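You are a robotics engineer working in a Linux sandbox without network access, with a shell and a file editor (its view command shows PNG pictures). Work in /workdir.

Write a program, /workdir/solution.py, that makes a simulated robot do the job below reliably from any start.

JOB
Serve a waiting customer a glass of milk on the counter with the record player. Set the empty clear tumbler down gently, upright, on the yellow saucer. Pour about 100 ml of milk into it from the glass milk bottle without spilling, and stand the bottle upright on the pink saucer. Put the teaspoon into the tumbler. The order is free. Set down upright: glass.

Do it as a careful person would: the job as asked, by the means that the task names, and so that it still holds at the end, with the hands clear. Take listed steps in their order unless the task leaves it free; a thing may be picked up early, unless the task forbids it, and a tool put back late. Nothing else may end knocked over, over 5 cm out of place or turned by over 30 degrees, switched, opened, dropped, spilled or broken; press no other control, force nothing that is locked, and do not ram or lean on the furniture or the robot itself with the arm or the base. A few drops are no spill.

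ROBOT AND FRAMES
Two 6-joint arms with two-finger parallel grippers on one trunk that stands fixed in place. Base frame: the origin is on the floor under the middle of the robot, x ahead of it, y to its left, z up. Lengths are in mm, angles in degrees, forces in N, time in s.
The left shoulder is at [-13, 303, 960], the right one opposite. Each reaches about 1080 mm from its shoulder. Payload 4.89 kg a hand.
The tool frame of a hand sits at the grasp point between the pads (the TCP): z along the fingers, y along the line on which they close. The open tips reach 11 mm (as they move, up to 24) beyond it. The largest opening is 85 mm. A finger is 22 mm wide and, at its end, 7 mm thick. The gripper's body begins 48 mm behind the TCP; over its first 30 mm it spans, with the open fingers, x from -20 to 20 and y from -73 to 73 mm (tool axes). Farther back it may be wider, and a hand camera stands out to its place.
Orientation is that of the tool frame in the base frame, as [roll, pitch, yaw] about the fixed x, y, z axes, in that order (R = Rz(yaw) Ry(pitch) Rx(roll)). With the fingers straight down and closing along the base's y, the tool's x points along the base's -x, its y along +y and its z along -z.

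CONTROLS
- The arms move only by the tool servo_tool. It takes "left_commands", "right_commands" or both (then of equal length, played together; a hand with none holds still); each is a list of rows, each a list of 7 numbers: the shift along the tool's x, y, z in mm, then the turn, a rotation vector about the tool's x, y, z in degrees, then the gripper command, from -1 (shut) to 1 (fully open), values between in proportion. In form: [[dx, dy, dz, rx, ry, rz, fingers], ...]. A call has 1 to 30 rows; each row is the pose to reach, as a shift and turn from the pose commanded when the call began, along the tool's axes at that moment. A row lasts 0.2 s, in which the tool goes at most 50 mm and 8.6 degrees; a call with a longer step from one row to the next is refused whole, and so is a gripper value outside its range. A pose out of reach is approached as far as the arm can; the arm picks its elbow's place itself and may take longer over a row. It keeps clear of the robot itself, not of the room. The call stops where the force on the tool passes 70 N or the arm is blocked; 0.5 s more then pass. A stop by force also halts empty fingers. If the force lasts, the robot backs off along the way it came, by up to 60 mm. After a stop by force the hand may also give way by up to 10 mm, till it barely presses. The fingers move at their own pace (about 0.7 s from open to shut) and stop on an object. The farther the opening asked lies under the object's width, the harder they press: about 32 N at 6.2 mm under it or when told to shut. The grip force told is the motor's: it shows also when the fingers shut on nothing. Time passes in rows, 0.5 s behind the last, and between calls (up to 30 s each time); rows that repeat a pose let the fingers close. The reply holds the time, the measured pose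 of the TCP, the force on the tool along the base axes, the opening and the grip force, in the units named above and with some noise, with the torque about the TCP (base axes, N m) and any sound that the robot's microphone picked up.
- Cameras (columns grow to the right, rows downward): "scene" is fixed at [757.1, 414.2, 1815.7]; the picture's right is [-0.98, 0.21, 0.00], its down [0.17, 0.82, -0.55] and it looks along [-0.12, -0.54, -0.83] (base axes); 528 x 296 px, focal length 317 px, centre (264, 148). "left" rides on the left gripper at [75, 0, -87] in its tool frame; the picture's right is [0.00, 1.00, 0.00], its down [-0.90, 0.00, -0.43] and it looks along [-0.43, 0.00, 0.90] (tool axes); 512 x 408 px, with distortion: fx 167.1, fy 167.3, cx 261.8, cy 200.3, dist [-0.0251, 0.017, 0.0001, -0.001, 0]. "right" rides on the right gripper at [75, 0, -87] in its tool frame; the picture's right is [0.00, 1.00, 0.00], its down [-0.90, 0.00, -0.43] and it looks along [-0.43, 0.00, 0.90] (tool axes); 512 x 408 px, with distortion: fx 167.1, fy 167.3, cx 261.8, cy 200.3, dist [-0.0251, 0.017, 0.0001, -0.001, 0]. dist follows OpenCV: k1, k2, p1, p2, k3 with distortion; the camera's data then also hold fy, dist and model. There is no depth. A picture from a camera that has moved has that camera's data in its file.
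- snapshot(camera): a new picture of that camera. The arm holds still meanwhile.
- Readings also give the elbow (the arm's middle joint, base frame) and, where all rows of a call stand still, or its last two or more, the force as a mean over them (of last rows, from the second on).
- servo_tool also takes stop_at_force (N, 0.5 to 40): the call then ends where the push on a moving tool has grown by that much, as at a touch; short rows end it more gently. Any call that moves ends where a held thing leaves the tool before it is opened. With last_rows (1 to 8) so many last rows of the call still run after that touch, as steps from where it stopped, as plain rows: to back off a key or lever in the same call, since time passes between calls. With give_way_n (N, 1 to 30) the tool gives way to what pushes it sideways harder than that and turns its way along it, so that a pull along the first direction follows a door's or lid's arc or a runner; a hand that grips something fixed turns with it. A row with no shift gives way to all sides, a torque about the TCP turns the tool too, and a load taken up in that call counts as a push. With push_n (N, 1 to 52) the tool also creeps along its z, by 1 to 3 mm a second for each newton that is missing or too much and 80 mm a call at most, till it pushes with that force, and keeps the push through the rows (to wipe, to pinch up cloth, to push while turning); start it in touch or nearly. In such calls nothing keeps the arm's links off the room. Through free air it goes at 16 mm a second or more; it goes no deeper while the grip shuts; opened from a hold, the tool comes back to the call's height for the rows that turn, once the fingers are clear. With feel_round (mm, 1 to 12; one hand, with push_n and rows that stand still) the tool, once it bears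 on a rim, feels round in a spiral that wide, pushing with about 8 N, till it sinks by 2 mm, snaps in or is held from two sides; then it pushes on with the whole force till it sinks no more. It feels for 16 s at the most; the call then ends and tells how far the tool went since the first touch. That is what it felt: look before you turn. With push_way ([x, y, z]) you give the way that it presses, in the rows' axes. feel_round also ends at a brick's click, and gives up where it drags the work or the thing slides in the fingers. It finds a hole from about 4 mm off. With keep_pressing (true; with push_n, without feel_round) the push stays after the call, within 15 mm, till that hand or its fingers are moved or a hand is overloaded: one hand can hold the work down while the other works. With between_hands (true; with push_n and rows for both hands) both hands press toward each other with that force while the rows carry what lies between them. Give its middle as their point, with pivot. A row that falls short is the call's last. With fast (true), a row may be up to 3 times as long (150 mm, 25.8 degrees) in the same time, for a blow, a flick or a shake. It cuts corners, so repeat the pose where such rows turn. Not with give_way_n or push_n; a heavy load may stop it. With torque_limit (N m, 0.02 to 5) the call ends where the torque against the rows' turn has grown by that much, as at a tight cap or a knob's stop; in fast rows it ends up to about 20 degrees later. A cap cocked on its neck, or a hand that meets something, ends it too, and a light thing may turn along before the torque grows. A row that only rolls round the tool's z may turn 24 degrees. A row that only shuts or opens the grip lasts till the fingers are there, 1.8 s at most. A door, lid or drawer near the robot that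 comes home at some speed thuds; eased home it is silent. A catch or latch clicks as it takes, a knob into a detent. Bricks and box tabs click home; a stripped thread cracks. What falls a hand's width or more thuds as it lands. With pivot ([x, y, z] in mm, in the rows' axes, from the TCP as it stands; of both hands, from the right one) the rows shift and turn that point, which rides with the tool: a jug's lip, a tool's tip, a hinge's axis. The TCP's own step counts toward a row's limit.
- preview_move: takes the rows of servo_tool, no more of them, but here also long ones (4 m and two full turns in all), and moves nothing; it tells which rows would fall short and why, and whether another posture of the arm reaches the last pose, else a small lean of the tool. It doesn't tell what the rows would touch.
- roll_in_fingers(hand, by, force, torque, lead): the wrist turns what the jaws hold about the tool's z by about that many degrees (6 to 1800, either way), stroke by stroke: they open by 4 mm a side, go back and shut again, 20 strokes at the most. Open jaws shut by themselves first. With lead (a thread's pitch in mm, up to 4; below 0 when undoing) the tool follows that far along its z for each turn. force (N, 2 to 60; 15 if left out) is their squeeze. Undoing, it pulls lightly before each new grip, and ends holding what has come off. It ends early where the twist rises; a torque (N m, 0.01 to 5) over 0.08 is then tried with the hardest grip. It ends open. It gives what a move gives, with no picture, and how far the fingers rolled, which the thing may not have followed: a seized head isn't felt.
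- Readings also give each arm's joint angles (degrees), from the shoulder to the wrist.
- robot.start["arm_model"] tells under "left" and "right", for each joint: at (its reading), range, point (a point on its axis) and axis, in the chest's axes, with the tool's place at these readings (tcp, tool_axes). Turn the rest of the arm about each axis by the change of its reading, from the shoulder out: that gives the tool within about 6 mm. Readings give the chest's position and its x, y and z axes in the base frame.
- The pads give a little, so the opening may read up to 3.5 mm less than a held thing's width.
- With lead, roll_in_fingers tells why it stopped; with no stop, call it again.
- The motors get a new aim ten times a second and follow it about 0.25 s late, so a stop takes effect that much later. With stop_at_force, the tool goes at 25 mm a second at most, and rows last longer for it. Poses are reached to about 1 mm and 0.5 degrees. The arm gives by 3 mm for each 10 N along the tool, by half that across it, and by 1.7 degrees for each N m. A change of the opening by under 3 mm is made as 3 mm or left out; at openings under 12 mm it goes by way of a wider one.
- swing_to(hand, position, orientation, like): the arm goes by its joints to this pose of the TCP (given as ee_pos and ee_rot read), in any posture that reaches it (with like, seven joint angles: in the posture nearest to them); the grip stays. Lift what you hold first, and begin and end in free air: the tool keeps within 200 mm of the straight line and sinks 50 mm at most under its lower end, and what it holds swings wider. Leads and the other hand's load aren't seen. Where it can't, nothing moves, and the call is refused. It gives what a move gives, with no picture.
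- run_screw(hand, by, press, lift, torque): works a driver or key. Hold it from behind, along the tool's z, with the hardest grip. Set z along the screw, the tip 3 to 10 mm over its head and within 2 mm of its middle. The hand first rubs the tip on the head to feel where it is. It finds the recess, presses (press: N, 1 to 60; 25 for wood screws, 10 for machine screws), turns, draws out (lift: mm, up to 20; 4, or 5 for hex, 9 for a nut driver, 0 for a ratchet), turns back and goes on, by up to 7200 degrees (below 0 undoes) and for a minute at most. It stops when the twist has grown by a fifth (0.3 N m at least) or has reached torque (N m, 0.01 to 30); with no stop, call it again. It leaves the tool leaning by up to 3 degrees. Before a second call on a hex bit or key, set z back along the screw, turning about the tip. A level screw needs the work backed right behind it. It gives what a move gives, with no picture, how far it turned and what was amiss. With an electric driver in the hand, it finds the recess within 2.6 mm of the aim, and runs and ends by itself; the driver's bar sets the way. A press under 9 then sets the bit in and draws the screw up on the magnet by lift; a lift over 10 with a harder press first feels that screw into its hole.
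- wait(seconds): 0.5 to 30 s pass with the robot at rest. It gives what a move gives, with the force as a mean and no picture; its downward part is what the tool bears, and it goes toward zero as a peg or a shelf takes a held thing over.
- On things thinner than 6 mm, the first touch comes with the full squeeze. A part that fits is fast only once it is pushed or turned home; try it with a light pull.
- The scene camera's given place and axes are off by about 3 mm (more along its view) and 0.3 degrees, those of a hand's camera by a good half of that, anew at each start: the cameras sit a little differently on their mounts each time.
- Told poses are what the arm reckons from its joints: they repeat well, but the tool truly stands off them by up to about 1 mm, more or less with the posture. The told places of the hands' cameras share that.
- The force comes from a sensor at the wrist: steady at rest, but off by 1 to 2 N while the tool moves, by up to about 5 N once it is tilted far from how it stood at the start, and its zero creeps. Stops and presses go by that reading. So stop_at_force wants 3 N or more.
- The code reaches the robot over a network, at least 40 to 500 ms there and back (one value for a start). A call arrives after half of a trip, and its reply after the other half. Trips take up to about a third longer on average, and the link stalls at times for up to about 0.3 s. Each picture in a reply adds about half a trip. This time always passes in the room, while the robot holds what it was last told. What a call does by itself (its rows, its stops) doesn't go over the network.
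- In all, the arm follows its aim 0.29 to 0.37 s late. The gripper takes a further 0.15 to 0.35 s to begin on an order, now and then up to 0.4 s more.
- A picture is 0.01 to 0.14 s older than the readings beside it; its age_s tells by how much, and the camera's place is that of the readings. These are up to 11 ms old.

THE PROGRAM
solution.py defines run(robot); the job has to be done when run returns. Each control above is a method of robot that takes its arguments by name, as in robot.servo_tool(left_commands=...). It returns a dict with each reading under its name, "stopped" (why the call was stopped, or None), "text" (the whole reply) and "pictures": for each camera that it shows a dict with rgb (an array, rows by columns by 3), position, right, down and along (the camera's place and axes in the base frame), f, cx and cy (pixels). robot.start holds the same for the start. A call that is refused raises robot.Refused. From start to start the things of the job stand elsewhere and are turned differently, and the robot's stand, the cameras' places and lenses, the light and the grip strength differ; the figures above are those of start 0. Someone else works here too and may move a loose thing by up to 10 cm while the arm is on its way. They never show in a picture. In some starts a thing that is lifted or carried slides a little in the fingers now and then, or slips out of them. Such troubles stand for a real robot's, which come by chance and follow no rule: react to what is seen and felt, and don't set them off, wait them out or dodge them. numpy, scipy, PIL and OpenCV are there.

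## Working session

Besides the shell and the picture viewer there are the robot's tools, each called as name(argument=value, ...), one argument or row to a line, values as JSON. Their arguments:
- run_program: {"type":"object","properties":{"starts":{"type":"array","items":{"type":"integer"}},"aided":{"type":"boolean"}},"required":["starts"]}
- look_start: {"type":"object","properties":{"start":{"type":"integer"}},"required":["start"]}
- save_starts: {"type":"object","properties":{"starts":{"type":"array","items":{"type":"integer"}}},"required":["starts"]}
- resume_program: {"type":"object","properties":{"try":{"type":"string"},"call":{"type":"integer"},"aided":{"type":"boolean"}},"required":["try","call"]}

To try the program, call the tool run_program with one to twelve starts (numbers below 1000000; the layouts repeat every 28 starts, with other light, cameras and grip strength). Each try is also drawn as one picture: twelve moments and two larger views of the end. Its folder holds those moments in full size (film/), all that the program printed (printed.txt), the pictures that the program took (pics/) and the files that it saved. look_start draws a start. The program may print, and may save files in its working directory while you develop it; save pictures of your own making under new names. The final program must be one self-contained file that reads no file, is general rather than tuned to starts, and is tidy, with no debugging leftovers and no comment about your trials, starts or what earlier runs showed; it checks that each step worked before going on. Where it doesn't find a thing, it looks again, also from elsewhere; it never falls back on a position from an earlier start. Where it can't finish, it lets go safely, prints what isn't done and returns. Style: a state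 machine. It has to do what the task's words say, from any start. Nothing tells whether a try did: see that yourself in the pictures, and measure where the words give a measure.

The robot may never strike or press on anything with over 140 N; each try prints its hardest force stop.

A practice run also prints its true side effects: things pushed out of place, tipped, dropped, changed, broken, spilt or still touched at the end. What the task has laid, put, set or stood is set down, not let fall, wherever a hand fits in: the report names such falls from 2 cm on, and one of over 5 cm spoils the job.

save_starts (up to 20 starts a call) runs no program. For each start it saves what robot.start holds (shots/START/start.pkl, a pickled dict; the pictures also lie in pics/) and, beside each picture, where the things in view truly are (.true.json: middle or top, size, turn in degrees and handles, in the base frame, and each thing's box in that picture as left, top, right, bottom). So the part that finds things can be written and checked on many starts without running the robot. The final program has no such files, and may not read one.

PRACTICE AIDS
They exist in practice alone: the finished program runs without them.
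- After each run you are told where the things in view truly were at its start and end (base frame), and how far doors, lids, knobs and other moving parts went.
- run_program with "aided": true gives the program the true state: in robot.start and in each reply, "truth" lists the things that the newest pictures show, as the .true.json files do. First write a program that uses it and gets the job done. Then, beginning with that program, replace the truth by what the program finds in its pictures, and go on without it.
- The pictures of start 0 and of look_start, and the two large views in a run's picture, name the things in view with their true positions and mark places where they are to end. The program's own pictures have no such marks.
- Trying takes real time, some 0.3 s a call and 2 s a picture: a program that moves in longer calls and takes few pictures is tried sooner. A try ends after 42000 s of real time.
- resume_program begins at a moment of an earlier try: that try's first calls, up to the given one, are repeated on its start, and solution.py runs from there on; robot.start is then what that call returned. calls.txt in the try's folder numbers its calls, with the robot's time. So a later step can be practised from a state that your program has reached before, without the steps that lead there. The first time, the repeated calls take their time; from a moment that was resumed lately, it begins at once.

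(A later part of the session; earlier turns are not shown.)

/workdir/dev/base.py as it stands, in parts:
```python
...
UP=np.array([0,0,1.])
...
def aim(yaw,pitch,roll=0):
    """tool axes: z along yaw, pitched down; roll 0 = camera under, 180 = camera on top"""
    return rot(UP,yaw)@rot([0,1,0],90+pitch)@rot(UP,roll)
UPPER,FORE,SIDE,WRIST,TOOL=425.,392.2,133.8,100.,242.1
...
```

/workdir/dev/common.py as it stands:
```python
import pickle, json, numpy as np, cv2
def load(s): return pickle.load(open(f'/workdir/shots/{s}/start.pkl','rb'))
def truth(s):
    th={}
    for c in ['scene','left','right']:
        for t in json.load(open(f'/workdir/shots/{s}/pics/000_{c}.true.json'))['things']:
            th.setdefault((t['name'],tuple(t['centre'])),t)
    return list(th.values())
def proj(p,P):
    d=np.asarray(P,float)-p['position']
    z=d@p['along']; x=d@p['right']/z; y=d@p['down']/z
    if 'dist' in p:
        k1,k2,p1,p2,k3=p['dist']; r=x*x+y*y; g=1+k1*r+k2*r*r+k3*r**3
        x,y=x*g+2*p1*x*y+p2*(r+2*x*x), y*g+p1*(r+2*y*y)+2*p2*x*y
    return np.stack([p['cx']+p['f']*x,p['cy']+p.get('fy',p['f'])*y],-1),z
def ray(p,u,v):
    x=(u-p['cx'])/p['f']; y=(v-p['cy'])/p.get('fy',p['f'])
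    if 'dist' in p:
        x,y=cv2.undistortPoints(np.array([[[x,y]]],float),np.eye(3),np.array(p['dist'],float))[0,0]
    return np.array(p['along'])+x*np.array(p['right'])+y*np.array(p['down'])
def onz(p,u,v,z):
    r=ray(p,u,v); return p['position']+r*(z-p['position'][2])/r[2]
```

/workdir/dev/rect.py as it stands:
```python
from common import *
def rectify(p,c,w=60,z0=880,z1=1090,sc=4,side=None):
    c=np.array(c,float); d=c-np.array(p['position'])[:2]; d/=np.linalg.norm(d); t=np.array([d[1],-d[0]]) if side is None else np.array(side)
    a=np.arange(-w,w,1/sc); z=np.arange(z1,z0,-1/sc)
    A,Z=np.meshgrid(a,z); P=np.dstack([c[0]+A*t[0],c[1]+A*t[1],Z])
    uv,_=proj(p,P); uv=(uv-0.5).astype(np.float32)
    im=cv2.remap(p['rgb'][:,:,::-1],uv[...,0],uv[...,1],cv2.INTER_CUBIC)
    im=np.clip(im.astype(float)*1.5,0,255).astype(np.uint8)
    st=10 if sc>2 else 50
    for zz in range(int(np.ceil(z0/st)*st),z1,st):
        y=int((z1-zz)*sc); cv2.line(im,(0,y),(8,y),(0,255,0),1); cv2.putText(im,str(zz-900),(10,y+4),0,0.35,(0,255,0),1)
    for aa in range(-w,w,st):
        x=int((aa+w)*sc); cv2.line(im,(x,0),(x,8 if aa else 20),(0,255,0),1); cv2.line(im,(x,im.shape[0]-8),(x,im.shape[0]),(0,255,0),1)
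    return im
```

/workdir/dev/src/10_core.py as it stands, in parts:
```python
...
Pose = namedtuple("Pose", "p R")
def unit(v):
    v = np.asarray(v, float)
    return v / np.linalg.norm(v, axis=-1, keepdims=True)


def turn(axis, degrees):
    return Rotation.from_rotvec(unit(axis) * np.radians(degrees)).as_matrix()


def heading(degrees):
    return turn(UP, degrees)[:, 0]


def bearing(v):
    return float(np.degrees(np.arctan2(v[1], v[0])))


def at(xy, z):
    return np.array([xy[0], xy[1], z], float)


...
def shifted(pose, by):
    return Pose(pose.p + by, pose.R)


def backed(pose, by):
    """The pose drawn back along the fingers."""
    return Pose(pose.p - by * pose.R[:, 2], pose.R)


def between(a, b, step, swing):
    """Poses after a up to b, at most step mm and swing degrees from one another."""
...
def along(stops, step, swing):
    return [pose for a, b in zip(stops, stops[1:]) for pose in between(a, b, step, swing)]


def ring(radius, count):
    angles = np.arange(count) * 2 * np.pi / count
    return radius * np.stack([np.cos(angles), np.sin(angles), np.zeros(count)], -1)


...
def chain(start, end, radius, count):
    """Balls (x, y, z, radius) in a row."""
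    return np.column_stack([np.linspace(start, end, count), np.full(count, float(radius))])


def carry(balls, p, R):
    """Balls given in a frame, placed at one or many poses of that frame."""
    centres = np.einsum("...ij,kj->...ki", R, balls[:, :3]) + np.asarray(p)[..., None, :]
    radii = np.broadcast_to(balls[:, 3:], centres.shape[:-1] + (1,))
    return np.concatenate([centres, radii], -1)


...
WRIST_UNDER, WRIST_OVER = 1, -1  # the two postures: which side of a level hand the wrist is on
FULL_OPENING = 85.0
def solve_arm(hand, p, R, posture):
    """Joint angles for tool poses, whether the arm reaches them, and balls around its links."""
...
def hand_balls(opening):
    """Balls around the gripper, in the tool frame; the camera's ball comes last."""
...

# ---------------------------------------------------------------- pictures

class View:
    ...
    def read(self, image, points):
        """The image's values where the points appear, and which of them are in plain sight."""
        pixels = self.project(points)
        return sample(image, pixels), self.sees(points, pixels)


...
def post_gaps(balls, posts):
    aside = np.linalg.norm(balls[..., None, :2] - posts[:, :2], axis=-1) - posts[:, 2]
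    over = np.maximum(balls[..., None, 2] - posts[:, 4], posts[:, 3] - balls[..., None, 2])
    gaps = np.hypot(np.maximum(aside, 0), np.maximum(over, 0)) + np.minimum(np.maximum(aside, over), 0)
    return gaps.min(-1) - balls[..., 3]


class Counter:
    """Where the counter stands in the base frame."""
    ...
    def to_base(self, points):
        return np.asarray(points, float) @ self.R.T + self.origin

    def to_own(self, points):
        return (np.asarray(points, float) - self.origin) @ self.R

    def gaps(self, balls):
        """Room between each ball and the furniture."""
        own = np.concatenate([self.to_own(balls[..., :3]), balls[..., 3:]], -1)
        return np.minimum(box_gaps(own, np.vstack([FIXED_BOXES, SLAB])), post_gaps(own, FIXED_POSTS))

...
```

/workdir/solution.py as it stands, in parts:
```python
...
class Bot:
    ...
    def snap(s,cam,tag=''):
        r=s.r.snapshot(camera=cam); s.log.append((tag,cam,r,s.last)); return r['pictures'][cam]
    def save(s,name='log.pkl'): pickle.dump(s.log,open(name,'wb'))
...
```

View /workdir/dev/a.png

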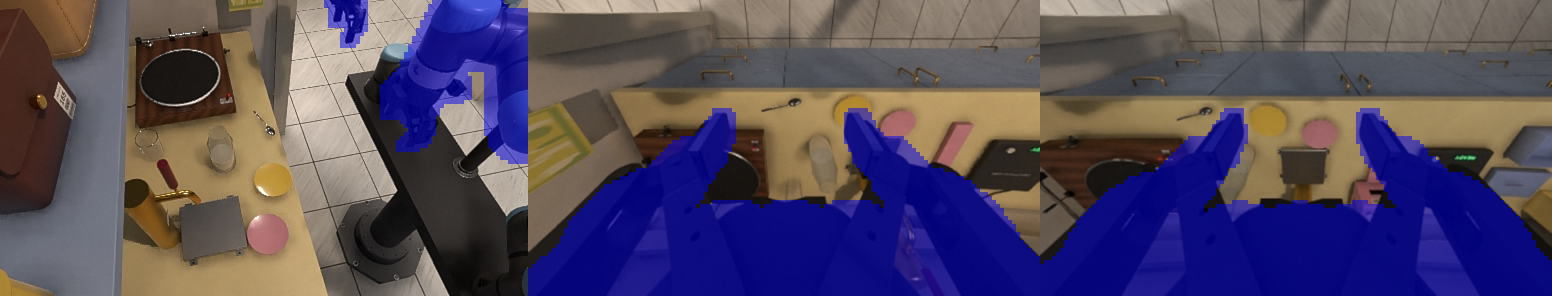

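```bash
cd /workdir/dev; cat > src/30_plan.py <<'E'


# ---------------------------------------------------------------- planning

Grasp = namedtuple("Grasp", "pose posture opening standoff")
Load = namedtuple("Load", "name p R")    # a held thing's own frame, in the tool frame
WANTED_ROOM = 22.0                       # routes keep this much room where they can
LEAST_ROOM = 4.0


def body_of(name):
    """Balls around a thing that can be carried, in its own frame."""
    if name == "spoon":
        return np.vstack([chain([0, 0, 15], [0, 0, 32], 15, 2), chain([0, 0, 55], [0, 0, 132], 8, 7)])
    (_, foot), (height, lip) = PROFILES[name][0], PROFILES[name][-1]
    heights = np.arange(foot, height - lip + 10, 18)
    core = np.column_stack([0 * heights, 0 * heights, heights, radius_of(name, heights)])
    edges = np.vstack([ring(foot - 5, 10) + 6 * UP, ring(lip - 5, 10) + (height - 6) * UP])
    return np.vstack([core, np.column_stack([edges, np.full(len(edges), 6.0)])])


def posts_of(name, thing):
    """Upright cylinders around a thing where it stands or lies."""
    if name == "spoon":
        return [[*(thing.p + s * thing.R[:, 2])[:2], 20, TOP, TOP + 15] for s in (18, 52, 86, 120)]
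    x, y, z = thing.p
    if name in SAUCERS:
        return [[x, y, SAUCER_RADIUS, TOP, TOP + SAUCER_HEIGHT]]
    if name == "glass":
        return [[x, y, 36, z, z + GLASS_HEIGHT]]
    return [[x, y, 40, z, z + 128], [x, y, 35, z, z + 150], [x, y, 28, z, z + BOTTLE_HEIGHT]]


def holding(name, thing, pose):
    return Load(name, pose.R.T @ (thing.p - pose.p), pose.R.T @ thing.R)


def tool_for(load, thing):
    """The tool pose that puts the held thing at a given pose."""
    R = thing.R @ load.R.T
    return Pose(thing.p - R @ load.p, R)


def thing_at(load, pose):
    return Pose(pose.p + pose.R @ load.p, pose.R @ load.R)


class Space:
    """The room that one arm has, with a given opening and load, among the furniture and things."""

    def __init__(self, counter, things, hand, posture, opening, load=None):
        self.counter, self.things, self.hand, self.posture = counter, things, hand, posture
        self.opening, self.load = opening, load
        self.tool = hand_balls(opening)
        if load:
            self.tool = np.vstack([self.tool, carry(body_of(load.name), load.p, load.R)])
        posts = [post for name, thing in things.items() for post in posts_of(name, thing)]
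        self.posts = np.array(posts + [[0, 0, 0, 0, 0]], float)

    def without(self, *names, load=None):
        """The same space with some things, which are about to be touched, left out."""
        things = {name: thing for name, thing in self.things.items() if name not in names}
        return Space(self.counter, things, self.hand, self.posture, self.opening, load)

    def room(self, poses):
        """The least gap at each pose; far below zero where the arm doesn't reach."""
        p, R = np.array([pose.p for pose in poses]), np.array([pose.R for pose in poses])
        _, reached, arm = solve_arm(self.hand, p, R, self.posture)
        room = np.full(len(poses), -1e3)
        if reached.any():
            balls = np.concatenate([arm[reached], carry(self.tool, p[reached], R[reached])], -2)
            room[reached] = np.minimum(self.counter.gaps(balls), post_gaps(balls, self.posts)).min(-1)
        return room

    def least(self, *stops):
        """The least gap on straight ways through some poses."""
        return self.room([stops[0]] + along(stops, 15, 5)).min()

    def inward(self, pose):
        return unit((SHOULDER[self.hand] - pose.p) * [1, 1, 0])

    def route(self, start, goal):
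        """The stops of a short way with enough room, without the start; None if there is none."""
        start_room, goal_room = self.room([start, goal])
        if goal_room < LEAST_ROOM - 2:
            return None

        def slack(a, b):
            poses = between(a, b, 15, 5)
            places = np.array([pose.p for pose in poses])
            needed = np.minimum(start_room + 0.1 * np.linalg.norm(places - start.p, axis=1),
                                goal_room + 0.1 * np.linalg.norm(places - goal.p, axis=1))
            return (self.room(poses) - np.minimum(needed - 2, WANTED_ROOM)).min()

        def exits(pose):
            ways = [UP * 0] + [self.inward(pose) * d for d in (60, 150, 280)]
            ways += [-unit(pose.R[:, 2] * [1, 1, 0] + 1e-6) * d for d in (70, 150)]
            stops = [shifted(pose, way + UP * h) for way in ways for h in (0, 50, 110, 180)]
            return [(stop, slack(pose, stop) if i else 0.0) for i, stop in enumerate(stops)]

        def length(option):
            stops = [start, option[0][0], option[1][0], goal]
            return sum(np.linalg.norm(b.p - a.p) for a, b in zip(stops, stops[1:]))

        if slack(start, goal) >= 0:
            return [goal]
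        best_slack, best = -0.6 * WANTED_ROOM, None
        arrivals = exits(goal)
        for (a, leaving), (b, arriving) in sorted(((a, b) for a in exits(start) for b in arrivals), key=length):
            if min(leaving, arriving) > best_slack:
                spare = min(leaving, arriving, slack(a, b))
                if spare > best_slack and self.least(start, a, b, goal) > min(start_room, LEAST_ROOM) - 2:
                    best_slack, best = spare, [a, b, goal]
                if best_slack >= 0:
                    break
        return best


def ranked(options):
    """Of (room, cost, option) triples the options with enough room, the best first."""
    usable = [(min(room, WANTED_ROOM) - cost, i, option)
              for i, (room, cost, option) in enumerate(options) if room >= LEAST_ROOM]
    return [option for _, _, option in sorted(usable, reverse=True)]


def yaws_toward(point, spread=60):
    """Tool yaws for reaching a point with the right arm, each with a cost for how awkward it is."""
    straight = bearing(point - SHOULDER["right"])
    return [(straight + off, abs(off + 8) / 12) for off in np.arange(-spread, spread + 1, 5)]


def lifted(pose, by=28.0):
    """The pose raised, and drawn in a little so that a stretched arm can follow."""
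    return shifted(pose, by * (UP + 0.3 * unit((SHOULDER["right"] - pose.p) * [1, 1, 0])))


def grasps_on(name, counter, things, posture, opening, standoff, choices, least=LEAST_ROOM):
    """Ranked grasps on a standing thing; choices are (pitch, height, short of the axis, cost)."""
    space = Space(counter, things, "right", posture, opening).without(name)
    foot, options = things[name].p, []
    for yaw, awkward in yaws_toward(foot):
        for pitch, height, short, cost in choices:
            R = aim(yaw, pitch, 0 if posture == WRIST_UNDER else 180)
            pose = Pose(foot + height * UP - short * heading(yaw), R)
            room = space.least(backed(pose, standoff), pose, lifted(pose))
            if room >= least:
                options.append((room, awkward + cost, Grasp(pose, posture, opening, standoff)))
    return ranked(options)


def glass_grasps(counter, things):
    choices = [(pitch, 71, 0, abs(pitch - 50) / 10) for pitch in (35, 43, 50, 60, 72)]
    return grasps_on("glass", counter, things, WRIST_UNDER, FULL_OPENING, 80, choices)


def body_grasps(counter, things, least=LEAST_ROOM):
    """Level grasps round the bottle's body, fit for pouring."""
    choices = [(10, 88, 3, 0), (0, 88, 2, 1), (0, 100, 2, 2), (10, 100, 3, 1), (18, 102, 4, 3)]
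    return grasps_on("bottle", counter, things, WRIST_OVER, FULL_OPENING, 70, choices, least)


def neck_grasps(counter, things):
    """Grasps by the neck, which reach farther and over other things, fit only for carrying."""
    choices = [(pitch, 164, short, abs(pitch - 35) / 10 + short / 2)
               for pitch in (15, 25, 35, 45) for short in (-2, 4, 9)]
    return grasps_on("bottle", counter, things, WRIST_UNDER, 72.0, 60, choices)


def set_downs(space, pose, foot, support):
    """Ranked tool poses that stand the load upright with its foot at a point on a support."""
    load, options = space.load, []
    held = thing_at(load, pose)
    upright = Rotation.align_vectors([UP], [held.R[:, 2]])[0].as_matrix() @ held.R
    facing = bearing((upright @ load.R.T)[:, 2])
    empty = Space(space.counter, space.things, "right", space.posture, FULL_OPENING)
    for yaw, awkward in yaws_toward(foot):
        goal = tool_for(load, Pose(foot, turn(UP, yaw - facing) @ upright))
        room = min(empty.least(backed(goal, 80), goal),
                   space.without(support, load=load).least(shifted(goal, 30 * UP), shifted(goal, 45 * UP)))
        options.append((room, awkward, goal))
    return ranked(options)


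Pour = namedtuple("Pour", "yaw side")    # the way the fingers point; +1 tips to their left, -1 right
POUR_TILTS = np.arange(0, 106, 5.0)


def pour_pose(load, glass, pour, tilt):
    """The tool pose with the bottle tilted and its lip just over the glass's near side."""
    way = heading(pour.yaw + 90 * pour.side)
    forward = unit(load.R[2] * [1, 1, 0])
    upright = turn(UP, pour.yaw - bearing(forward))
    R = turn(np.cross(UP, way), tilt) @ upright
    lip = BOTTLE_HEIGHT * UP + radius_of("bottle", BOTTLE_HEIGHT) * (upright.T @ way)
    short = np.interp(tilt, [0, 35, 55, 70], [70, 38, 19, 12])
    above = np.interp(tilt, [0, 35, 55, 70, 85], [125, 70, 33, 19, 14])
    return tool_for(load, Pose(glass.p + (GLASS_HEIGHT + above) * UP - short * way - R @ lip, R))


def pours(space, glass):
    """Ranked ways to tip the held bottle over the glass."""
    others, arm_only = space.without("glass", load=space.load), space.without()
    options = []
    for yaw, awkward in yaws_toward(glass.p):
        for side in (1, -1):
            poses = [pour_pose(space.load, glass, Pour(yaw, side), tilt) for tilt in POUR_TILTS]
            room = min(others.room(poses).min(), arm_only.room(poses).min())
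            options.append((room, awkward, Pour(yaw, side)))
    return ranked(options)


def spoon_insertions(space, glass):
    """Ranked tool poses that stand the held spoon, leaning, on the bottom of the glass."""
    options = []
    empty = Space(space.counter, space.things, "right", space.posture, 30.0)
    for yaw, awkward in yaws_toward(glass.p):
        for lean in (20, 25, 30):
            R = aim(yaw, lean)
            tip = glass.p + GLASS_FLOOR * UP - 0.6 * lean * heading(yaw)
            goal = Pose(tip - R @ space.load.p, R)
            room = empty.least(backed(goal, 60), goal, shifted(goal, 110 * UP))
            options.append((room + 6, awkward + abs(lean - 22) / 3, goal))
    return ranked(options)


def free_air(counter, posture):
    """A pose well clear of the furniture, where the right wrist may change its posture."""
    yaw = bearing(counter.to_base([415, 0, 0]) - SHOULDER["right"])
    R = aim(yaw - 20, 40) if posture == WRIST_UNDER else aim(yaw - 20, 15, 180)
    wrist = SHOULDER["right"] + 370 * heading(yaw - 8) + (350 if posture == WRIST_UNDER else 290) * UP
    return Pose(wrist + TOOL * R[:, 2], R)
E
cat > src/15_things.py <<'E'


# ---------------------------------------------------------------- the things

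# A thing is a Pose. Standing things have their origin under their axis; the spoon has it
# at the tip of the bowl, with z along the handle.
GLASS_HEIGHT, GLASS_FLOOR, BOTTLE_HEIGHT = 90.0, 7.0, 175.0
PROFILES = {"glass": [(0, 30.5), (GLASS_HEIGHT, 35.5)],              # (height, outer radius)
            "bottle": [(0, 39.0), (115, 39.0), (160, 25.5), (BOTTLE_HEIGHT, 25.5)]}
SAUCERS = ("yellow saucer", "pink saucer")
SAUCER_RADIUS, SAUCER_HEIGHT, SAUCER_FLOOR = 60.0, 14.0, 5.0
SPOON_LENGTH = 140.0


def radius_of(name, heights):
    return np.interp(heights, *zip(*PROFILES[name]))


def standing(xy, z=TOP):
    return Pose(at(xy, z), np.eye(3))


def lying(middle, yaw):
    """A spoon on the counter, its handle pointing along yaw."""
    return Pose(at(middle, TOP + 6) - SPOON_LENGTH / 2 * heading(yaw), aim(yaw, 0))
E
cat > t_plan.py <<'E'
from common import *
import time,sys
for f in ('10_core','15_things','30_plan'): exec(open(f'src/{f}.py').read())
OFF={2:(50,0),3:(0,-50),4:(50,0),6:(0,50),11:(0,50),12:(50,-50),16:(0,-50),19:(50,0),21:(0,-50),22:(0,-50),23:(0,50),24:(0,-50),26:(50,-50),27:(50,0)}
def true_counter(s):
    s%=28
    if s==20: o=turn(UP,-45)@[560,370,0]; return Counter(o[0],o[1],-45)
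    a=OFF.get(s,(0,0)); return Counter(560+a[0],70+a[1],0)
def true_things(s,th=None):
    th=th or truth(s%28); c=true_counter(s); g=lambda n:[t for t in th if t['name']==n]
    sa=sorted(g('saucer'),key=lambda t:c.to_own(t['centre'])[1]); sp=g('teaspoon')[0]
    return {'glass':standing(g('glass')[0]['centre']),'bottle':standing(g('milk bottle')[0]['centre']),'yellow saucer':standing(sa[0]['centre']),'pink saucer':standing(sa[-1]['centre']),'spoon':lying(sp['centre'],sp['yaw']+180)}
def desc(c,th,name,gs):
    if not gs: return '--------------'
    g=gs[0]; sp=Space(c,th,'right',g.posture,g.opening).without(name)
    rt=Space(c,th,'right',g.posture,g.opening).route(free_air(c,g.posture),backed(g.pose,g.standoff))
    z=g.pose.R[:,2]
    return 'y%3d p%2d r%2d %s'%(bearing(z),round(-np.degrees(np.arcsin(z[2]))),sp.least(backed(g.pose,g.standoff),g.pose),'X' if rt is None else len(rt))
if __name__=='__main__':
  for s in range(28):
    t=time.time(); c=true_counter(s); th=true_things(s)
    o=['%2d'%s,'G',desc(c,th,'glass',glass_grasps(c,th))]
    t2=dict(th); t2['glass']=standing(th['yellow saucer'].p,905)
    o+=['| B',desc(c,t2,'bottle',body_grasps(c,t2)),'| N',desc(c,t2,'bottle',neck_grasps(c,t2))]
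    t3=dict(t2); t3['bottle']=standing(th['pink saucer'].p,905); gs=body_grasps(c,t3)
    o+=['| Bp',desc(c,t3,'bottle',gs)]
    t4=dict(t2); del t4['bottle']; load_=holding('bottle',t3['bottle'],gs[0].pose); sp=Space(c,t4,'right',WRIST_OVER,78,load_)
    ps=pours(sp,t4['glass']); o+=['| P',len(ps),'%d %d'%ps[0] if ps else None, len(set_downs(sp,gs[0].pose,t3['bottle'].p,'pink saucer'))]
    t5=dict(t3); del t5['spoon']; sp=Space(c,t5,'right',WRIST_UNDER,8,Load('spoon',np.array([123,0,18.]),turn([0,1,0],-90)))
    o+=['| S',len(spoon_insertions(sp,t5['glass']))]
    print(*o,'%.1fs'%(time.time()-t))
E
python3 t_plan.py
```

```text
 0 G y  1 p50 r28 3 | B y 16 p10 r25 1 | N y 11 p35 r84 1 | Bp y 20 p10 r29 1 | P 32 23 -1 12 | S 72 1.5s
 1 G y  0 p50 r36 1 | B y  0 p 0 r25 1 | N y  0 p35 r45 1 | Bp y 33 p10 r49 1 | P 20 16 1 20 | S 73 1.3s
 2 G y  8 p50 r56 1 | B y 19 p10 r41 1 | N y  9 p35 r64 1 | Bp y 30 p10 r49 1 | P 30 17 -1 18 | S 73 1.4s
 3 G y -2 p50 r35 1 | B y  7 p 0 r26 1 | N y  2 p35 r37 1 | Bp y 31 p10 r41 1 | P 27 19 1 15 | S 72 1.3s
 4 G y  8 p50 r56 1 | B y 21 p 0 r26 1 | N y  6 p35 r80 1 | Bp y 29 p10 r49 1 | P 37 13 -1 19 | S 72 1.3s
 5 G y  0 p50 r28 1 | B y -1 p10 r22 1 | N y -1 p35 r63 1 | Bp y 32 p10 r49 1 | P 13 10 -1 19 | S 73 1.4s
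 6 G y 11 p50 r56 1 | B y  5 p10 r44 1 | N y  5 p35 r78 1 | Bp y 34 p10 r37 1 | P 15 54 1 16 | S 73 1.4s
 7 G y  1 p50 r25 1 | B y 32 p10 r25 1 | N y  7 p35 r52 1 | Bp y 34 p10 r49 1 | P 21 14 1 21 | S 74 1.5s
 8 G y  3 p50 r23 1 | B -------------- | N -------------- | Bp y 33 p10 r49 1 | P 21 12 1 19 | S 73 1.3s
 9 G y  9 p50 r56 1 | B y 15 p10 r25 1 | N y  5 p35 r59 1 | Bp y 30 p10 r49 1 | P 22 12 -1 19 | S 72 1.5s
10 G y  9 p50 r56 1 | B y  4 p10 r44 1 | N y  4 p35 r86 1 | Bp y 32 p10 r49 1 | P 29 19 1 18 | S 73 1.5s
11 G y  4 p50 r51 1 | B y 26 p10 r21 1 | N y 16 p35 r67 1 | Bp y 37 p10 r49 1 | P 24 31 1 16 | S 73 1.4s
12 G y  1 p50 r49 1 | B y  7 p10 r24 1 | N y  2 p35 r76 1 | Bp y 19 p10 r57 1 | P 24 11 1 18 | S 42 1.4s
13 G y  3 p50 r25 1 | B y  1 p10 r33 1 | N y  1 p35 r88 1 | Bp y 33 p10 r49 1 | P 29 16 1 20 | S 73 1.5s
14 G y 19 p72 r10 3 | B y 33 p10 r22 1 | N y 13 p35 r56 1 | Bp y 34 p10 r52 1 | P 31 22 1 17 | S 72 1.6s
15 G y  1 p50 r22 1 | B y 11 p10 r30 1 | N y 11 p35 r98 1 | Bp y 34 p10 r24 3 | P 26 40 1 13 | S 73 1.6s
16 G y -2 p50 r31 1 | B y -3 p10 r25 1 | N y -3 p35 r78 1 | Bp y 31 p10 r51 1 | P 30 12 1 19 | S 73 1.4s
17 G y  6 p50 r56 1 | B y 48 p 0 r14 1 | N y 73 p25 r23 1 | Bp y 31 p10 r49 1 | P 30 18 1 18 | S 72 1.4s
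18 G y  0 p50 r27 1 | B y 45 p10 r27 1 | N y 10 p35 r41 1 | Bp y 33 p10 r49 1 | P 19 30 -1 19 | S 73 1.4s
19 G y  5 p50 r56 1 | B y  8 p10 r35 1 | N y  8 p35 r78 1 | Bp y 28 p10 r24 1 | P 20 39 -1 14 | S 73 1.4s
20 G y-29 p50 r44 1 | B y 29 p10 r23 1 | N y 44 p35 r24 1 | Bp y 11 p10 r49 1 | P 24 -7 1 19 | S 72 1.5s
21 G y 66 p72 r23 1 | B y  1 p10 r32 1 | N y -3 p35 r44 1 | Bp y 33 p10 r53 1 | P 16 9 1 19 | S 74 1.6s
22 G y  0 p50 r56 1 | B y 15 p10 r44 1 | N y 15 p35 r114 1 | Bp y 29 p10 r49 1 | P 19 0 -1 19 | S 68 1.6s
23 G y  9 p50 r56 1 | B y 12 p10 r31 1 | N y 12 p35 r68 1 | Bp y 29 p10 r29 1 | P 26 25 -1 12 | S 72 1.5s
24 G y  6 p50 r56 1 | B y  7 p10 r24 1 | N y  7 p35 r66 1 | Bp y 32 p10 r54 1 | P 30 19 1 17 | S 72 1.6s
25 G y  4 p50 r39 1 | B y  8 p10 r44 1 | N y  8 p35 r77 1 | Bp y 33 p10 r49 1 | P 24 21 1 17 | S 73 1.5s
26 G y 10 p50 r33 1 | B y 11 p10 r24 1 | N y  6 p35 r54 1 | Bp y 28 p10 r49 1 | P 33 15 1 19 | S 73 1.5s
27 G y  6 p50 r56 1 | B y  8 p10 r44 1 | N y  8 p35 r78 1 | Bp y 34 p10 r56 1 | P 27 22 1 20 | S 73 1.6s
```

```bash
cd /workdir/dev; cat > src/40_drive.py <<'E'


# ---------------------------------------------------------------- driving the robot

class Setback(Exception):
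    """A step didn't work as planned; the message says how."""


class Hand:
    """One arm with its gripper and its latest readings."""

    def __init__(self, robot, name):
        self.robot, self.name, self.reply = robot, name, robot.start
        self.command = 1.0

    def reading(self, key):
        return self.reply[f"{self.name}_{key}"]

    @property
    def pose(self):
        return Pose(np.array(self.reading("ee_pos"), float),
                    Rotation.from_euler("xyz", self.reading("ee_rot"), degrees=True).as_matrix())

    @property
    def posture(self):
        return WRIST_UNDER if self.reading("joint angles")[5] > 0 else WRIST_OVER

    @property
    def opening(self):
        return float(self.reading("grip_width"))

    def balls(self, own_camera=False):
        """Balls around the whole arm; its own camera doesn't hide anything from itself."""
        tool = hand_balls(self.opening)[:-2 if own_camera else None]
        return np.vstack([carry(tool, *self.pose), solve_arm(self.name, *self.pose, self.posture)[2]])

    def play(self, poses, origin=None, **options):
        """One call through poses that count from origin; returns why it stopped, if it did."""
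        origin = origin or self.pose
        rows = [[*(origin.R.T @ (p - origin.p)).tolist(),
                 *Rotation.from_matrix(origin.R.T @ R).as_rotvec(degrees=True).tolist(), self.command]
                for p, R in poses]
        self.reply = self.robot.servo_tool(**{f"{self.name}_commands": rows}, **options)
        return self.reply["stopped"]

    def move(self, *stops, step=36.0, swing=7.0):
        """Go straight from stop to stop."""
        poses = along([self.pose, *stops], step, swing)
        for first in range(0, len(poses), 29):
            stopped = self.play(poses[first:first + 29] + [poses[first:first + 29][-1]])
            if stopped:
                raise Setback(f"a move was stopped: {stopped}")
        if np.linalg.norm(self.pose.p - stops[-1].p) > 8:
            raise Setback("the arm fell short of its aim")

    def feel_toward(self, goal, force, step=2.0):
        """Go slowly toward a pose; tells whether something was touched on the way."""
        poses = between(self.pose, goal, step, 2.0)
        return any(self.play(poses[first:first + 30], stop_at_force=force)
                   for first in range(0, len(poses), 30))

    def set_opening(self, width):
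        self.command = float(np.clip(2 * width / FULL_OPENING - 1, -1, 1))
        self.play([self.pose])

    def swing(self, goal, posture):
        joints = solve_arm(self.name, *goal, posture)[0]
        self.reply = self.robot.swing_to(
            hand=self.name, position=goal.p.tolist(), like=np.insert(joints, 2, 0).tolist(),
            orientation=Rotation.from_matrix(goal.R).as_euler("xyz", degrees=True).tolist())
        if self.reply["stopped"] or self.posture != posture:
            raise Setback("the wrist didn't change its posture")

    def weigh(self, seconds):
        """The mean downward force on the resting tool."""
        self.reply = self.robot.wait(seconds=seconds)
        return -float(self.reading("mean force")[2])
E
cat > logwrap.py <<'E'


# ======== development wrapper
import pickle
class Logged:
    def __init__(s,robot):
        s._r=robot; s.start=robot.start; s.Refused=robot.Refused; s.log=[('start',{},robot.start)]
    def __getattr__(s,n):
        f=getattr(s._r,n)
        def g(**kw):
            r=f(**kw); s.log.append((n,kw,r)); return r
        return g
    def note(s,tag,data=None): s.log.append(('note',{'tag':tag},data))
    def save(s): pickle.dump(s.log,open('log.pkl','wb'))
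E
cat > ex2.py <<'E'
def run(robot):
    robot=Logged(robot)
    try: ex(robot)
    finally: robot.save()
def ex(robot):
    R,L=Hand(robot,'right'),Hand(robot,'left'); c=Counter(560,70,0)
    th={'glass':standing((1003,-235)),'bottle':standing((776,-144)),'yellow saucer':standing((632,-45)),'pink saucer':standing((686,123)),'spoon':lying((612,-281),289)}
    def go(goal,load=None,step=36):
        sp=Space(c,th,'right',R.posture,R.opening,load); R.move(*sp.route(R.pose,goal),step=step)
    def snap(cam,tag): robot.note(tag); return robot.snapshot(camera=cam)
    def st(tag): print(tag,R.reply['clock'],R.pose.p,R.reading('force'),R.reading('moment'),R.opening,R.reading('grasp_force'),R.reply['stopped'])
    L.move(Pose(np.array([430,120,1300.]),aim(-90,25)))
    R.move(Pose(np.array([430,-120,1230.]),aim(-90,90)))
    snap('left','g85'); R.set_opening(62); st('62'); snap('left','g62'); R.set_opening(20); st('20'); snap('left','g20'); R.set_opening(85)
    R.move(free_air(c,WRIST_UNDER))
    L.move(Pose(np.array([420,380,1250.]),aim(-50,40)))
    g=glass_grasps(c,th)[0]; go(backed(g.pose,80)); snap('right','preglass'); R.move(g.pose,step=15); snap('right','atglass')
    R.set_opening(0); st('shut'); load=holding('glass',th.pop('glass'),R.pose); print(R.weigh(1))
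    R.move(lifted(R.pose),step=10); print(R.weigh(1)); st('lift'); snap('right','heldglass')
    sp=Space(c,th,'right',R.posture,R.opening,load); goal=set_downs(sp,R.pose,at(th['yellow saucer'].p,905),'yellow saucer')[0]
    go(shifted(goal,35*UP),load,30); snap('right','oversaucer'); R.move(shifted(goal,12*UP),step=10); st('above')
    print(R.feel_toward(shifted(goal,-10*UP),4,1.5)); st('touch'); th['glass']=standing(thing_at(load,R.pose).p,thing_at(load,R.pose).p[2]); print(th['glass'].p)
    R.set_opening(85); R.move(backed(R.pose,80),step=20); snap('right','placed')
    go(free_air(c,WRIST_UNDER)); R.swing(free_air(c,WRIST_OVER),WRIST_OVER); st('swung')
    g=body_grasps(c,th)[0]; go(backed(g.pose,70)); snap('right','prebottle'); R.move(g.pose,step=15); snap('right','atbottle')
    R.set_opening(0); st('shut'); load=holding('bottle',th.pop('bottle'),R.pose); print(R.weigh(1))
    R.move(lifted(R.pose),step=10); print(R.weigh(1)); st('lift'); snap('right','heldbottle')
    sp=Space(c,th,'right',R.posture,R.opening,load); pour=[p for p in pours(sp,th['glass']) if p.side==1][0]; print(pour)
    P=lambda t:pour_pose(load,th['glass'],pour,t)
    go(P(0),load,30); snap('right','pour0')
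    gp=th['glass'].p; Rl=aim(-60,35); L.move(Pose(gp+np.array([-75,125,110.]),Rl)); snap('left','pour0')
    R.move(*[P(t) for t in range(5,61,5)],step=20,swing=5); snap('left','t60'); snap('right','t60')
    for i in range(4): print('w60',R.weigh(2),R.reading('mean force'),R.reading('moment'),R.reply['clock'])
    t=60
    for t2 in [65,70,72,74,76,77,78,79,80,81,82,83,84,85,86]:
        R.play([P(x) for x in np.linspace(t,t2,5)[1:]],origin=P(t)); t=t2
        w=[R.weigh(1.0) for i in range(3)]
        print(t,w,R.reading('mean force'),R.reading('moment'),R.reply['clock'],'tilt %.2f'%np.degrees(np.arccos(thing_at(load,R.pose).R[2,2])),R.reply['text'].split('\n')[-1][:80] if 'sound' in R.reply['text'] else '')
        if t in (74,78,80,82,84,86): r=snap('left','t%d'%t); snap('right','t%d'%t)
    R.move(*[P(x) for x in (80,75,70,65,60)],step=20,swing=5)
    for i in range(4): print('w60',R.weigh(2),R.reading('mean force'),R.reading('moment'),R.reply['clock'])
    print(snap('left','end').get('truth')); snap('right','end'); print(R.reply.keys())
E
cat src/10_core.py src/15_things.py src/30_plan.py src/40_drive.py logwrap.py ex2.py > ../solution.py
cat > show.py <<'E'
import sys,pickle,cv2,numpy as np
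log=pickle.load(open(sys.argv[1],'rb')); tags=sys.argv[2].split(','); n=int(sys.argv[3]) if len(sys.argv)>3 else 3
sc=float(sys.argv[4]) if len(sys.argv)>4 else 1
ims=[]; tag=''
for i,(name,kw,r) in enumerate(log):
    if name=='note': tag=kw['tag']
    if name=='snapshot':
        cam=kw['camera']
        if tag in tags or tag+':'+cam[0] in tags or str(i) in tags or tags==['all']:
            im=np.zeros((408,512,3),np.uint8); a=r['pictures'][cam]['rgb'][:,:512,::-1]; im[:a.shape[0],:a.shape[1]]=np.clip(a*1.3,0,255)
            im=cv2.resize(im,None,fx=sc,fy=sc,interpolation=cv2.INTER_AREA if sc<1 else cv2.INTER_CUBIC)
            cv2.putText(im,f'{i} {tag}',(5,15),0,0.5,(0,255,0),1); ims.append(im)
while len(ims)%n: ims.append(ims[0]*0)
cv2.imwrite('/workdir/dev/a.png',np.vstack([np.hstack(ims[i:i+n]) for i in range(0,len(ims),n)]))
E
```

```text
(no output)
```

run_program(
  starts=[0],
  aided=true,
)

```text
start 0: the program ran to its end; ended at 192 s after 127 calls; force stops 0; side effects: milk bottle tipped; milk bottle is still touched; picture: runs/005_start0/film.png
truly, at the start (base frame, mm): glass middle [1003.0, -235.0, 945.0], turned -122.0 degrees; saucer middle [632.0, -45.0, 907.0], turned -163.0 degrees; milk bottle middle [776.0, -144.0, 987.0], turned -19.0 degrees; saucer middle [686.0, 123.0, 907.0], turned -108.0 degrees; teaspoon middle [612.0, -281.0, 907.0], turned 109.0 degrees
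truly, at the end (base frame, mm): glass middle [632.0, -45.0, 950.0], turned -100.0 degrees; saucer middle [632.0, -45.0, 907.0], turned -163.0 degrees; milk bottle middle [673.0, -141.0, 1002.0], turned 4.0 degrees; saucer middle [686.0, 123.0, 907.0], turned -108.0 degrees; teaspoon middle [612.0, -281.0, 907.0], turned 109.0 degrees; wine tap middle [885.0, 70.0, 1242.0], turned to 0.0 degrees (shut 0.0, open 55.0); record platter middle [880.0, -510.0, 970.0], turned to -0.0 degrees (shut 0.0, open 360.0)
truly, parts that move: record player power switch turns from 0 (shut) to 50 (open) degrees: -0 at the start, -0 to -0 on the way, -0 at the end; record platter turns from 0 (shut) to 360 (open) degrees: -0 at the start, -0 to -0 on the way, -0 at the end; wine tap turns from 0 (shut) to 55 (open) degrees: 0 at the start, 0 to 0 on the way, 0 at the end
.26, 0.42] 121.7 tilt 76.57 
78 [3.63, 3.68, 3.68] [3.66, -1.39, -3.68] [-0.02, 0.29, 0.35] 127.9 tilt 77.85 
79 [3.27, 3.28, 3.27] [3.92, -1.17, -3.27] [-0.04, 0.3, 0.35] 134.3 tilt 78.89 
80 [3.49, 3.5, 3.48] [4.01, -1.55, -3.48] [-0.01, 0.31, 0.39] 140.4 tilt 80.02 
81 [3.27, 3.27, 3.25] [4.06, -1.54, -3.25] [-0.01, 0.29, 0.39] 147.0 tilt 80.69 
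82 [4.02, 3.96, 3.93] [4.54, -1.62, -3.93] [0.0, 0.2, 0.43] 153.2 tilt 81.84 
83 [3.51, 3.48, 3.45] [4.06, -1.37, -3.45] [-0.02, 0.2, 0.34] 159.6 tilt 82.96 
84 [2.96, 2.92, 2.87] [3.75, -1.33, -2.87] [-0.04, 0.28, 0.36] 165.7 tilt 83.81 
85 [3.13, 3.08, 3.02] [3.79, -2.09, -3.02] [-0.05, 0.24, 0.45] 172.1 tilt 84.95 
86 [2.26, 2.17, 2.14] [4.07, -1.46, -2.14] [-0.08, 0.33, 0.39] 178.3 tilt 86.10 
w60 1.81 [3.63, -1.42, -1.81] [-0.02, 0.41, 0.37] 183.6
w60 1.81 [3.63, -1.41, -1.81] [-0.01, 0.42, 0.4] 186.2
w60 1.79 [3.62, -1.43, -1.79] [-0.02, 0.44, 0.38] 188.7
w60 1.82 [3.61, -1.42, -1.82] [-0.01, 0.4, 0.38] 191.3
[{'name': 'glass', 'centre': [632.0, -45.0, 950.0], 'size': [72.0, 70.0, 90.0], 'yaw': -100.0, 'tilt': 0, 'foot_top_z': [905.0, 995.0]}, {'name': 'saucer', 'centre': [632.0, -45.0, 907.0], 'size': [120.0, 120.0, 14.0], 'yaw': -163.0, 'tilt': 0, 'foot_top_z': [900.0, 914.0]}, {'name': 'milk bottle', 'centre': [673.0, -141.0, 1002.0], 'size': [80.0, 78.0, 175.0], 'yaw': 4.0, 'tilt': 60, 'foot_top_z': [910.0, 1093.0]}, {'name': 'saucer', 'centre': [686.0, 123.0, 907.0], 'size': [120.0, 120.0, 14.0], 'yaw': -108.0, 'tilt': 0, 'foot_top_z': [900.0, 914.0]}, {'name': 'teaspoon', 'centre': [612.0, -281.0, 907.0], 'size': [140.0, 29.0, 14.0], 'yaw': 109.0, 'tilt': 0, 'foot_top_z': [900.0, 914.0], 'handles': [[619.0, -299.0, 907.0]]}, {'name': 'wine tap', 'centre': [885.0, 70.0, 1242.0], 'handles': [[885.0, 70.0, 1250.0]], 'moves': 'turns', 'axis': [0.0, -1.0, 0.0], 'pivot': [885.0, 70.0, 1160.0], 'now': 0.0, 'shut_open': [0.0, 55.0]}, {'name': 'record platter', 'centre': [880.0, -510.0, 970.0], 'moves': 'turns', 'axis': [0.0, 0.0, -1.0], 'pivot': [880.0, -510.0, 960.0], 'now': -0.0, 'shut_open': [0.0, 360.0]}]
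dict_keys(['stopped', 'text', 'clock', 'left_ee_pos', 'left_ee_rot', 'left_force', 'left_mean force', 'left_moment', 'left_grip_width', 'left_grasp_force', 'left_joint angles', 'left_elbow', 'right_ee_pos', 'right_ee_rot', 'right_force', 'right_mean force', 'right_moment', 'right_grip_width', 'right_grasp_force', 'right_joint angles', 'right_elbow', 'chest position', 'chest axes', 'truth', 'pictures'])
```

```bash
cd /workdir/dev; head -36 ../runs/005_start0/printed.txt | cut -c1-170; python3 show.py ../runs/005_start0/log.pkl g85,g62,preglass,oversaucer,prebottle,heldbottle,t78:l,t82:l,t86:l,t82:r,t86:r,end:l 4 0.75
```

```text
62 9.0 [ 429.8 -120.  1230. ] [0.3, -0.1, 0.9] [-0.01, 0.05, 0.02] 62.4 0.1 None
20 10.8 [ 429.8 -120.  1230. ] [0.3, -0.1, 1.2] [0.01, 0.05, 0.03] 20.0 0.0 None
shut 27.5 [1002.9 -235.2  971.3] [1.4, -1.3, 1.3] [0.1, 0.3, 0.09] 70.4 31.7 None
-1.32
1.39
lift 32.1 [ 994.8 -236.7  998.7] [1.1, -0.9, -1.6] [0.07, 0.16, 0.09] 70.4 31.3 None
above 39.1 [631.8 -45.  988.4] [0.9, -1.0, -0.5] [0.03, 0.24, 0.16] 70.4 30.7 None
True
touch 42.0 [632.  -45.  976.6] [1.4, -0.9, 2.0] [-0.01, 0.32, 0.12] 70.4 31.3 stopped in row 11 (right hand): the force on the tool changed by as much as was asked; the c
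[632.1670928  -44.81405525 905.30008763]
swung 52.5 [ 638.5 -259.2 1187.1] [3.4, -0.4, 1.7] [-0.07, 0.38, 0.18] 85.2 0.0 None
shut 59.0 [ 772.6 -144.9  988.4] [3.0, -1.5, 2.8] [-0.21, 0.55, 0.36] 79.2 31.6 None
-2.38
3.58
lift 63.7 [ 765.5 -147.9 1016.6] [3.6, -1.3, -3.6] [-0.06, 0.32, 0.36] 79.2 31.8 None
Pour(yaw=np.float64(23.253975015435792), side=1)
w60 3.53 [3.68, -1.39, -3.53] [0.01, 0.34, 0.36] 76.6
w60 3.53 [3.67, -1.42, -3.53] [0.02, 0.32, 0.37] 79.2
w60 3.54 [3.69, -1.42, -3.54] [0.02, 0.29, 0.36] 81.7
w60 3.55 [3.69, -1.42, -3.55] [0.02, 0.32, 0.37] 84.3
65 [3.61, 3.62, 3.63] [3.32, -1.7, -3.63] [0.01, 0.31, 0.42] 90.5 tilt 64.65 
70 [3.32, 3.35, 3.35] [4.02, -1.77, -3.35] [0.0, 0.34, 0.42] 96.7 tilt 69.82 
72 [2.93, 2.92, 2.93] [4.06, -1.39, -2.93] [-0.01, 0.37, 0.4] 102.9 tilt 71.84 
74 [3.61, 3.61, 3.59] [4.1, -1.57, -3.59] [0.0, 0.28, 0.38] 109.0 tilt 73.93 
76 [3.35, 3.38, 3.39] [4.15, -0.85, -3.39] [0.0, 0.31, 0.31] 115.5 tilt 76.04 
77 [3.64, 3.65, 3.66] [4.25, -1.76, -3.66] [0.0, 0.26, 0.42] 121.7 tilt 76.57 
78 [3.63, 3.68, 3.68] [3.66, -1.39, -3.68] [-0.02, 0.29, 0.35] 127.9 tilt 77.85 
79 [3.27, 3.28, 3.27] [3.92, -1.17, -3.27] [-0.04, 0.3, 0.35] 134.3 tilt 78.89 
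80 [3.49, 3.5, 3.48] [4.01, -1.55, -3.48] [-0.01, 0.31, 0.39] 140.4 tilt 80.02 
81 [3.27, 3.27, 3.25] [4.06, -1.54, -3.25] [-0.01, 0.29, 0.39] 147.0 tilt 80.69 
82 [4.02, 3.96, 3.93] [4.54, -1.62, -3.93] [0.0, 0.2, 0.43] 153.2 tilt 81.84 
83 [3.51, 3.48, 3.45] [4.06, -1.37, -3.45] [-0.02, 0.2, 0.34] 159.6 tilt 82.96 
84 [2.96, 2.92, 2.87] [3.75, -1.33, -2.87] [-0.04, 0.28, 0.36] 165.7 tilt 83.81 
85 [3.13, 3.08, 3.02] [3.79, -2.09, -3.02] [-0.05, 0.24, 0.45] 172.1 tilt 84.95 
86 [2.26, 2.17, 2.14] [4.07, -1.46, -2.14] [-0.08, 0.33, 0.39] 178.3 tilt 86.10 
w60 1.81 [3.63, -1.42, -1.81] [-0.02, 0.41, 0.37] 183.6
```

View /workdir/dev/a.png

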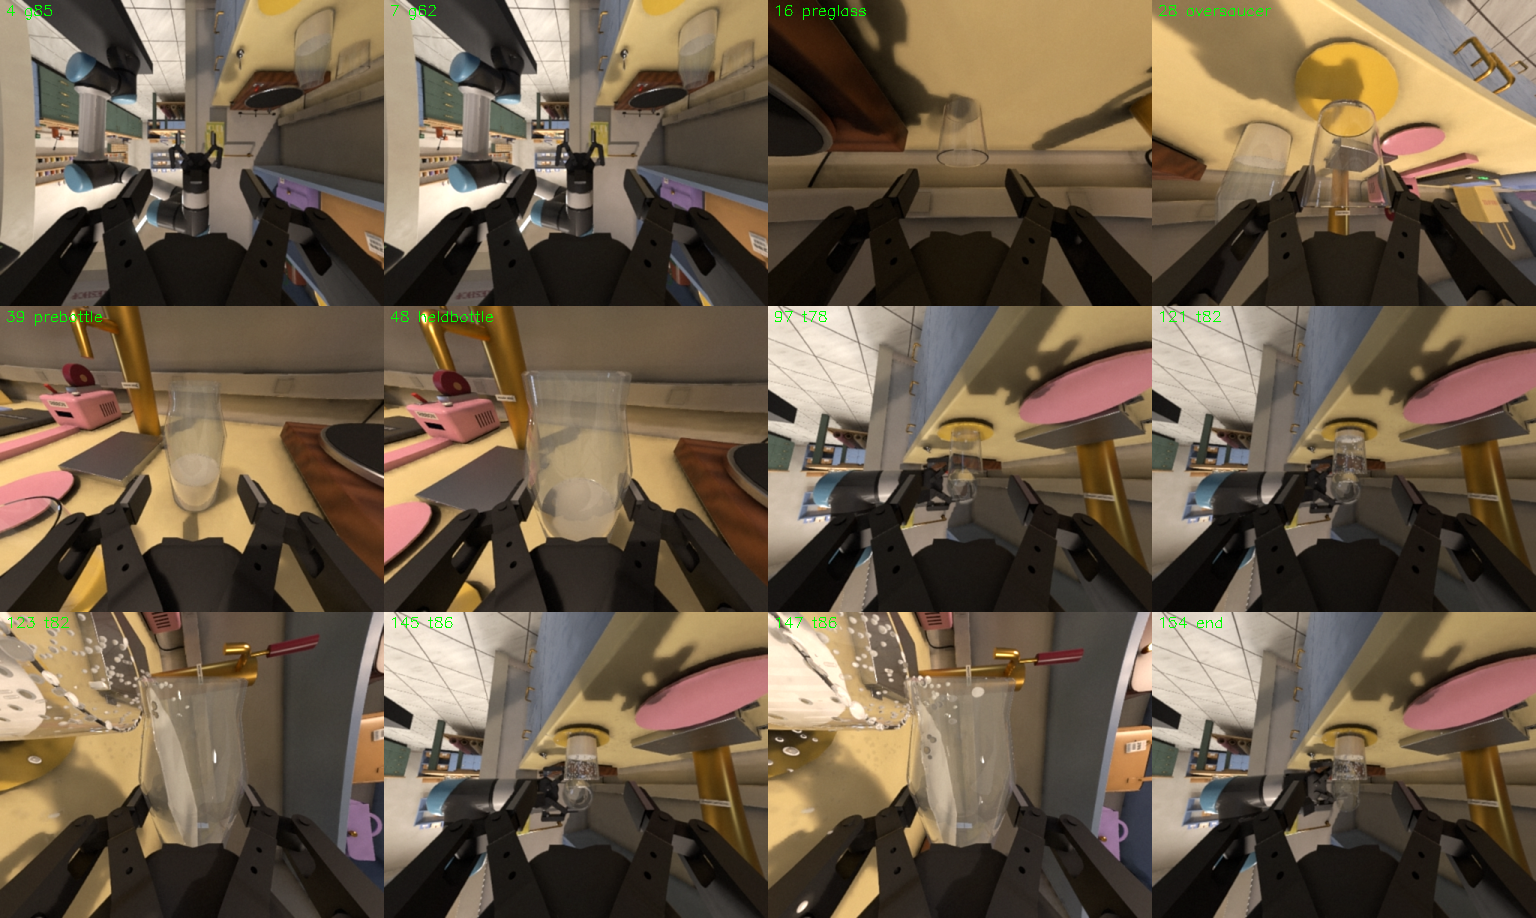

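```bash
cd /workdir/dev; python3 -c "
from rect import *
log=pickle.load(open('../runs/005_start0/log.pkl','rb'))
ix=[i for i,(n,k,r) in enumerate(log) if n=='snapshot' and k['camera']=='left'][5:]
print(ix)
P=lambda i:log[i][2]['pictures'][log[i][1]['camera']]
print(P(ix[0])['position'])
a=np.hstack([rectify(P(i),(632,-45),w=50,z0=880,z1=1040,sc=2.2)[:352,:220] for i in ix])
b=np.hstack([P(i)['rgb'][:,:,::-1] for i in (111,147,155)])
cv2.imwrite('a.png',np.vstack([a[:,:1536],b]))
"
```

```text
[81, 97, 109, 121, 133, 145, 154]
[ 500.4  178.8 1002.9]Traceback (most recent call last):
  File "<string>", line 9, in <module>
    b=np.hstack([P(i)['rgb'][:,:,::-1] for i in (111,147,155)])
                 ~^^^
  File "<string>", line 6, in <lambda>
    P=lambda i:log[i][2]['pictures'][log[i][1]['camera']]
               ~~~~~~~~~^^^^^^^^^^^^
TypeError: 'NoneType' object is not subscriptable
```

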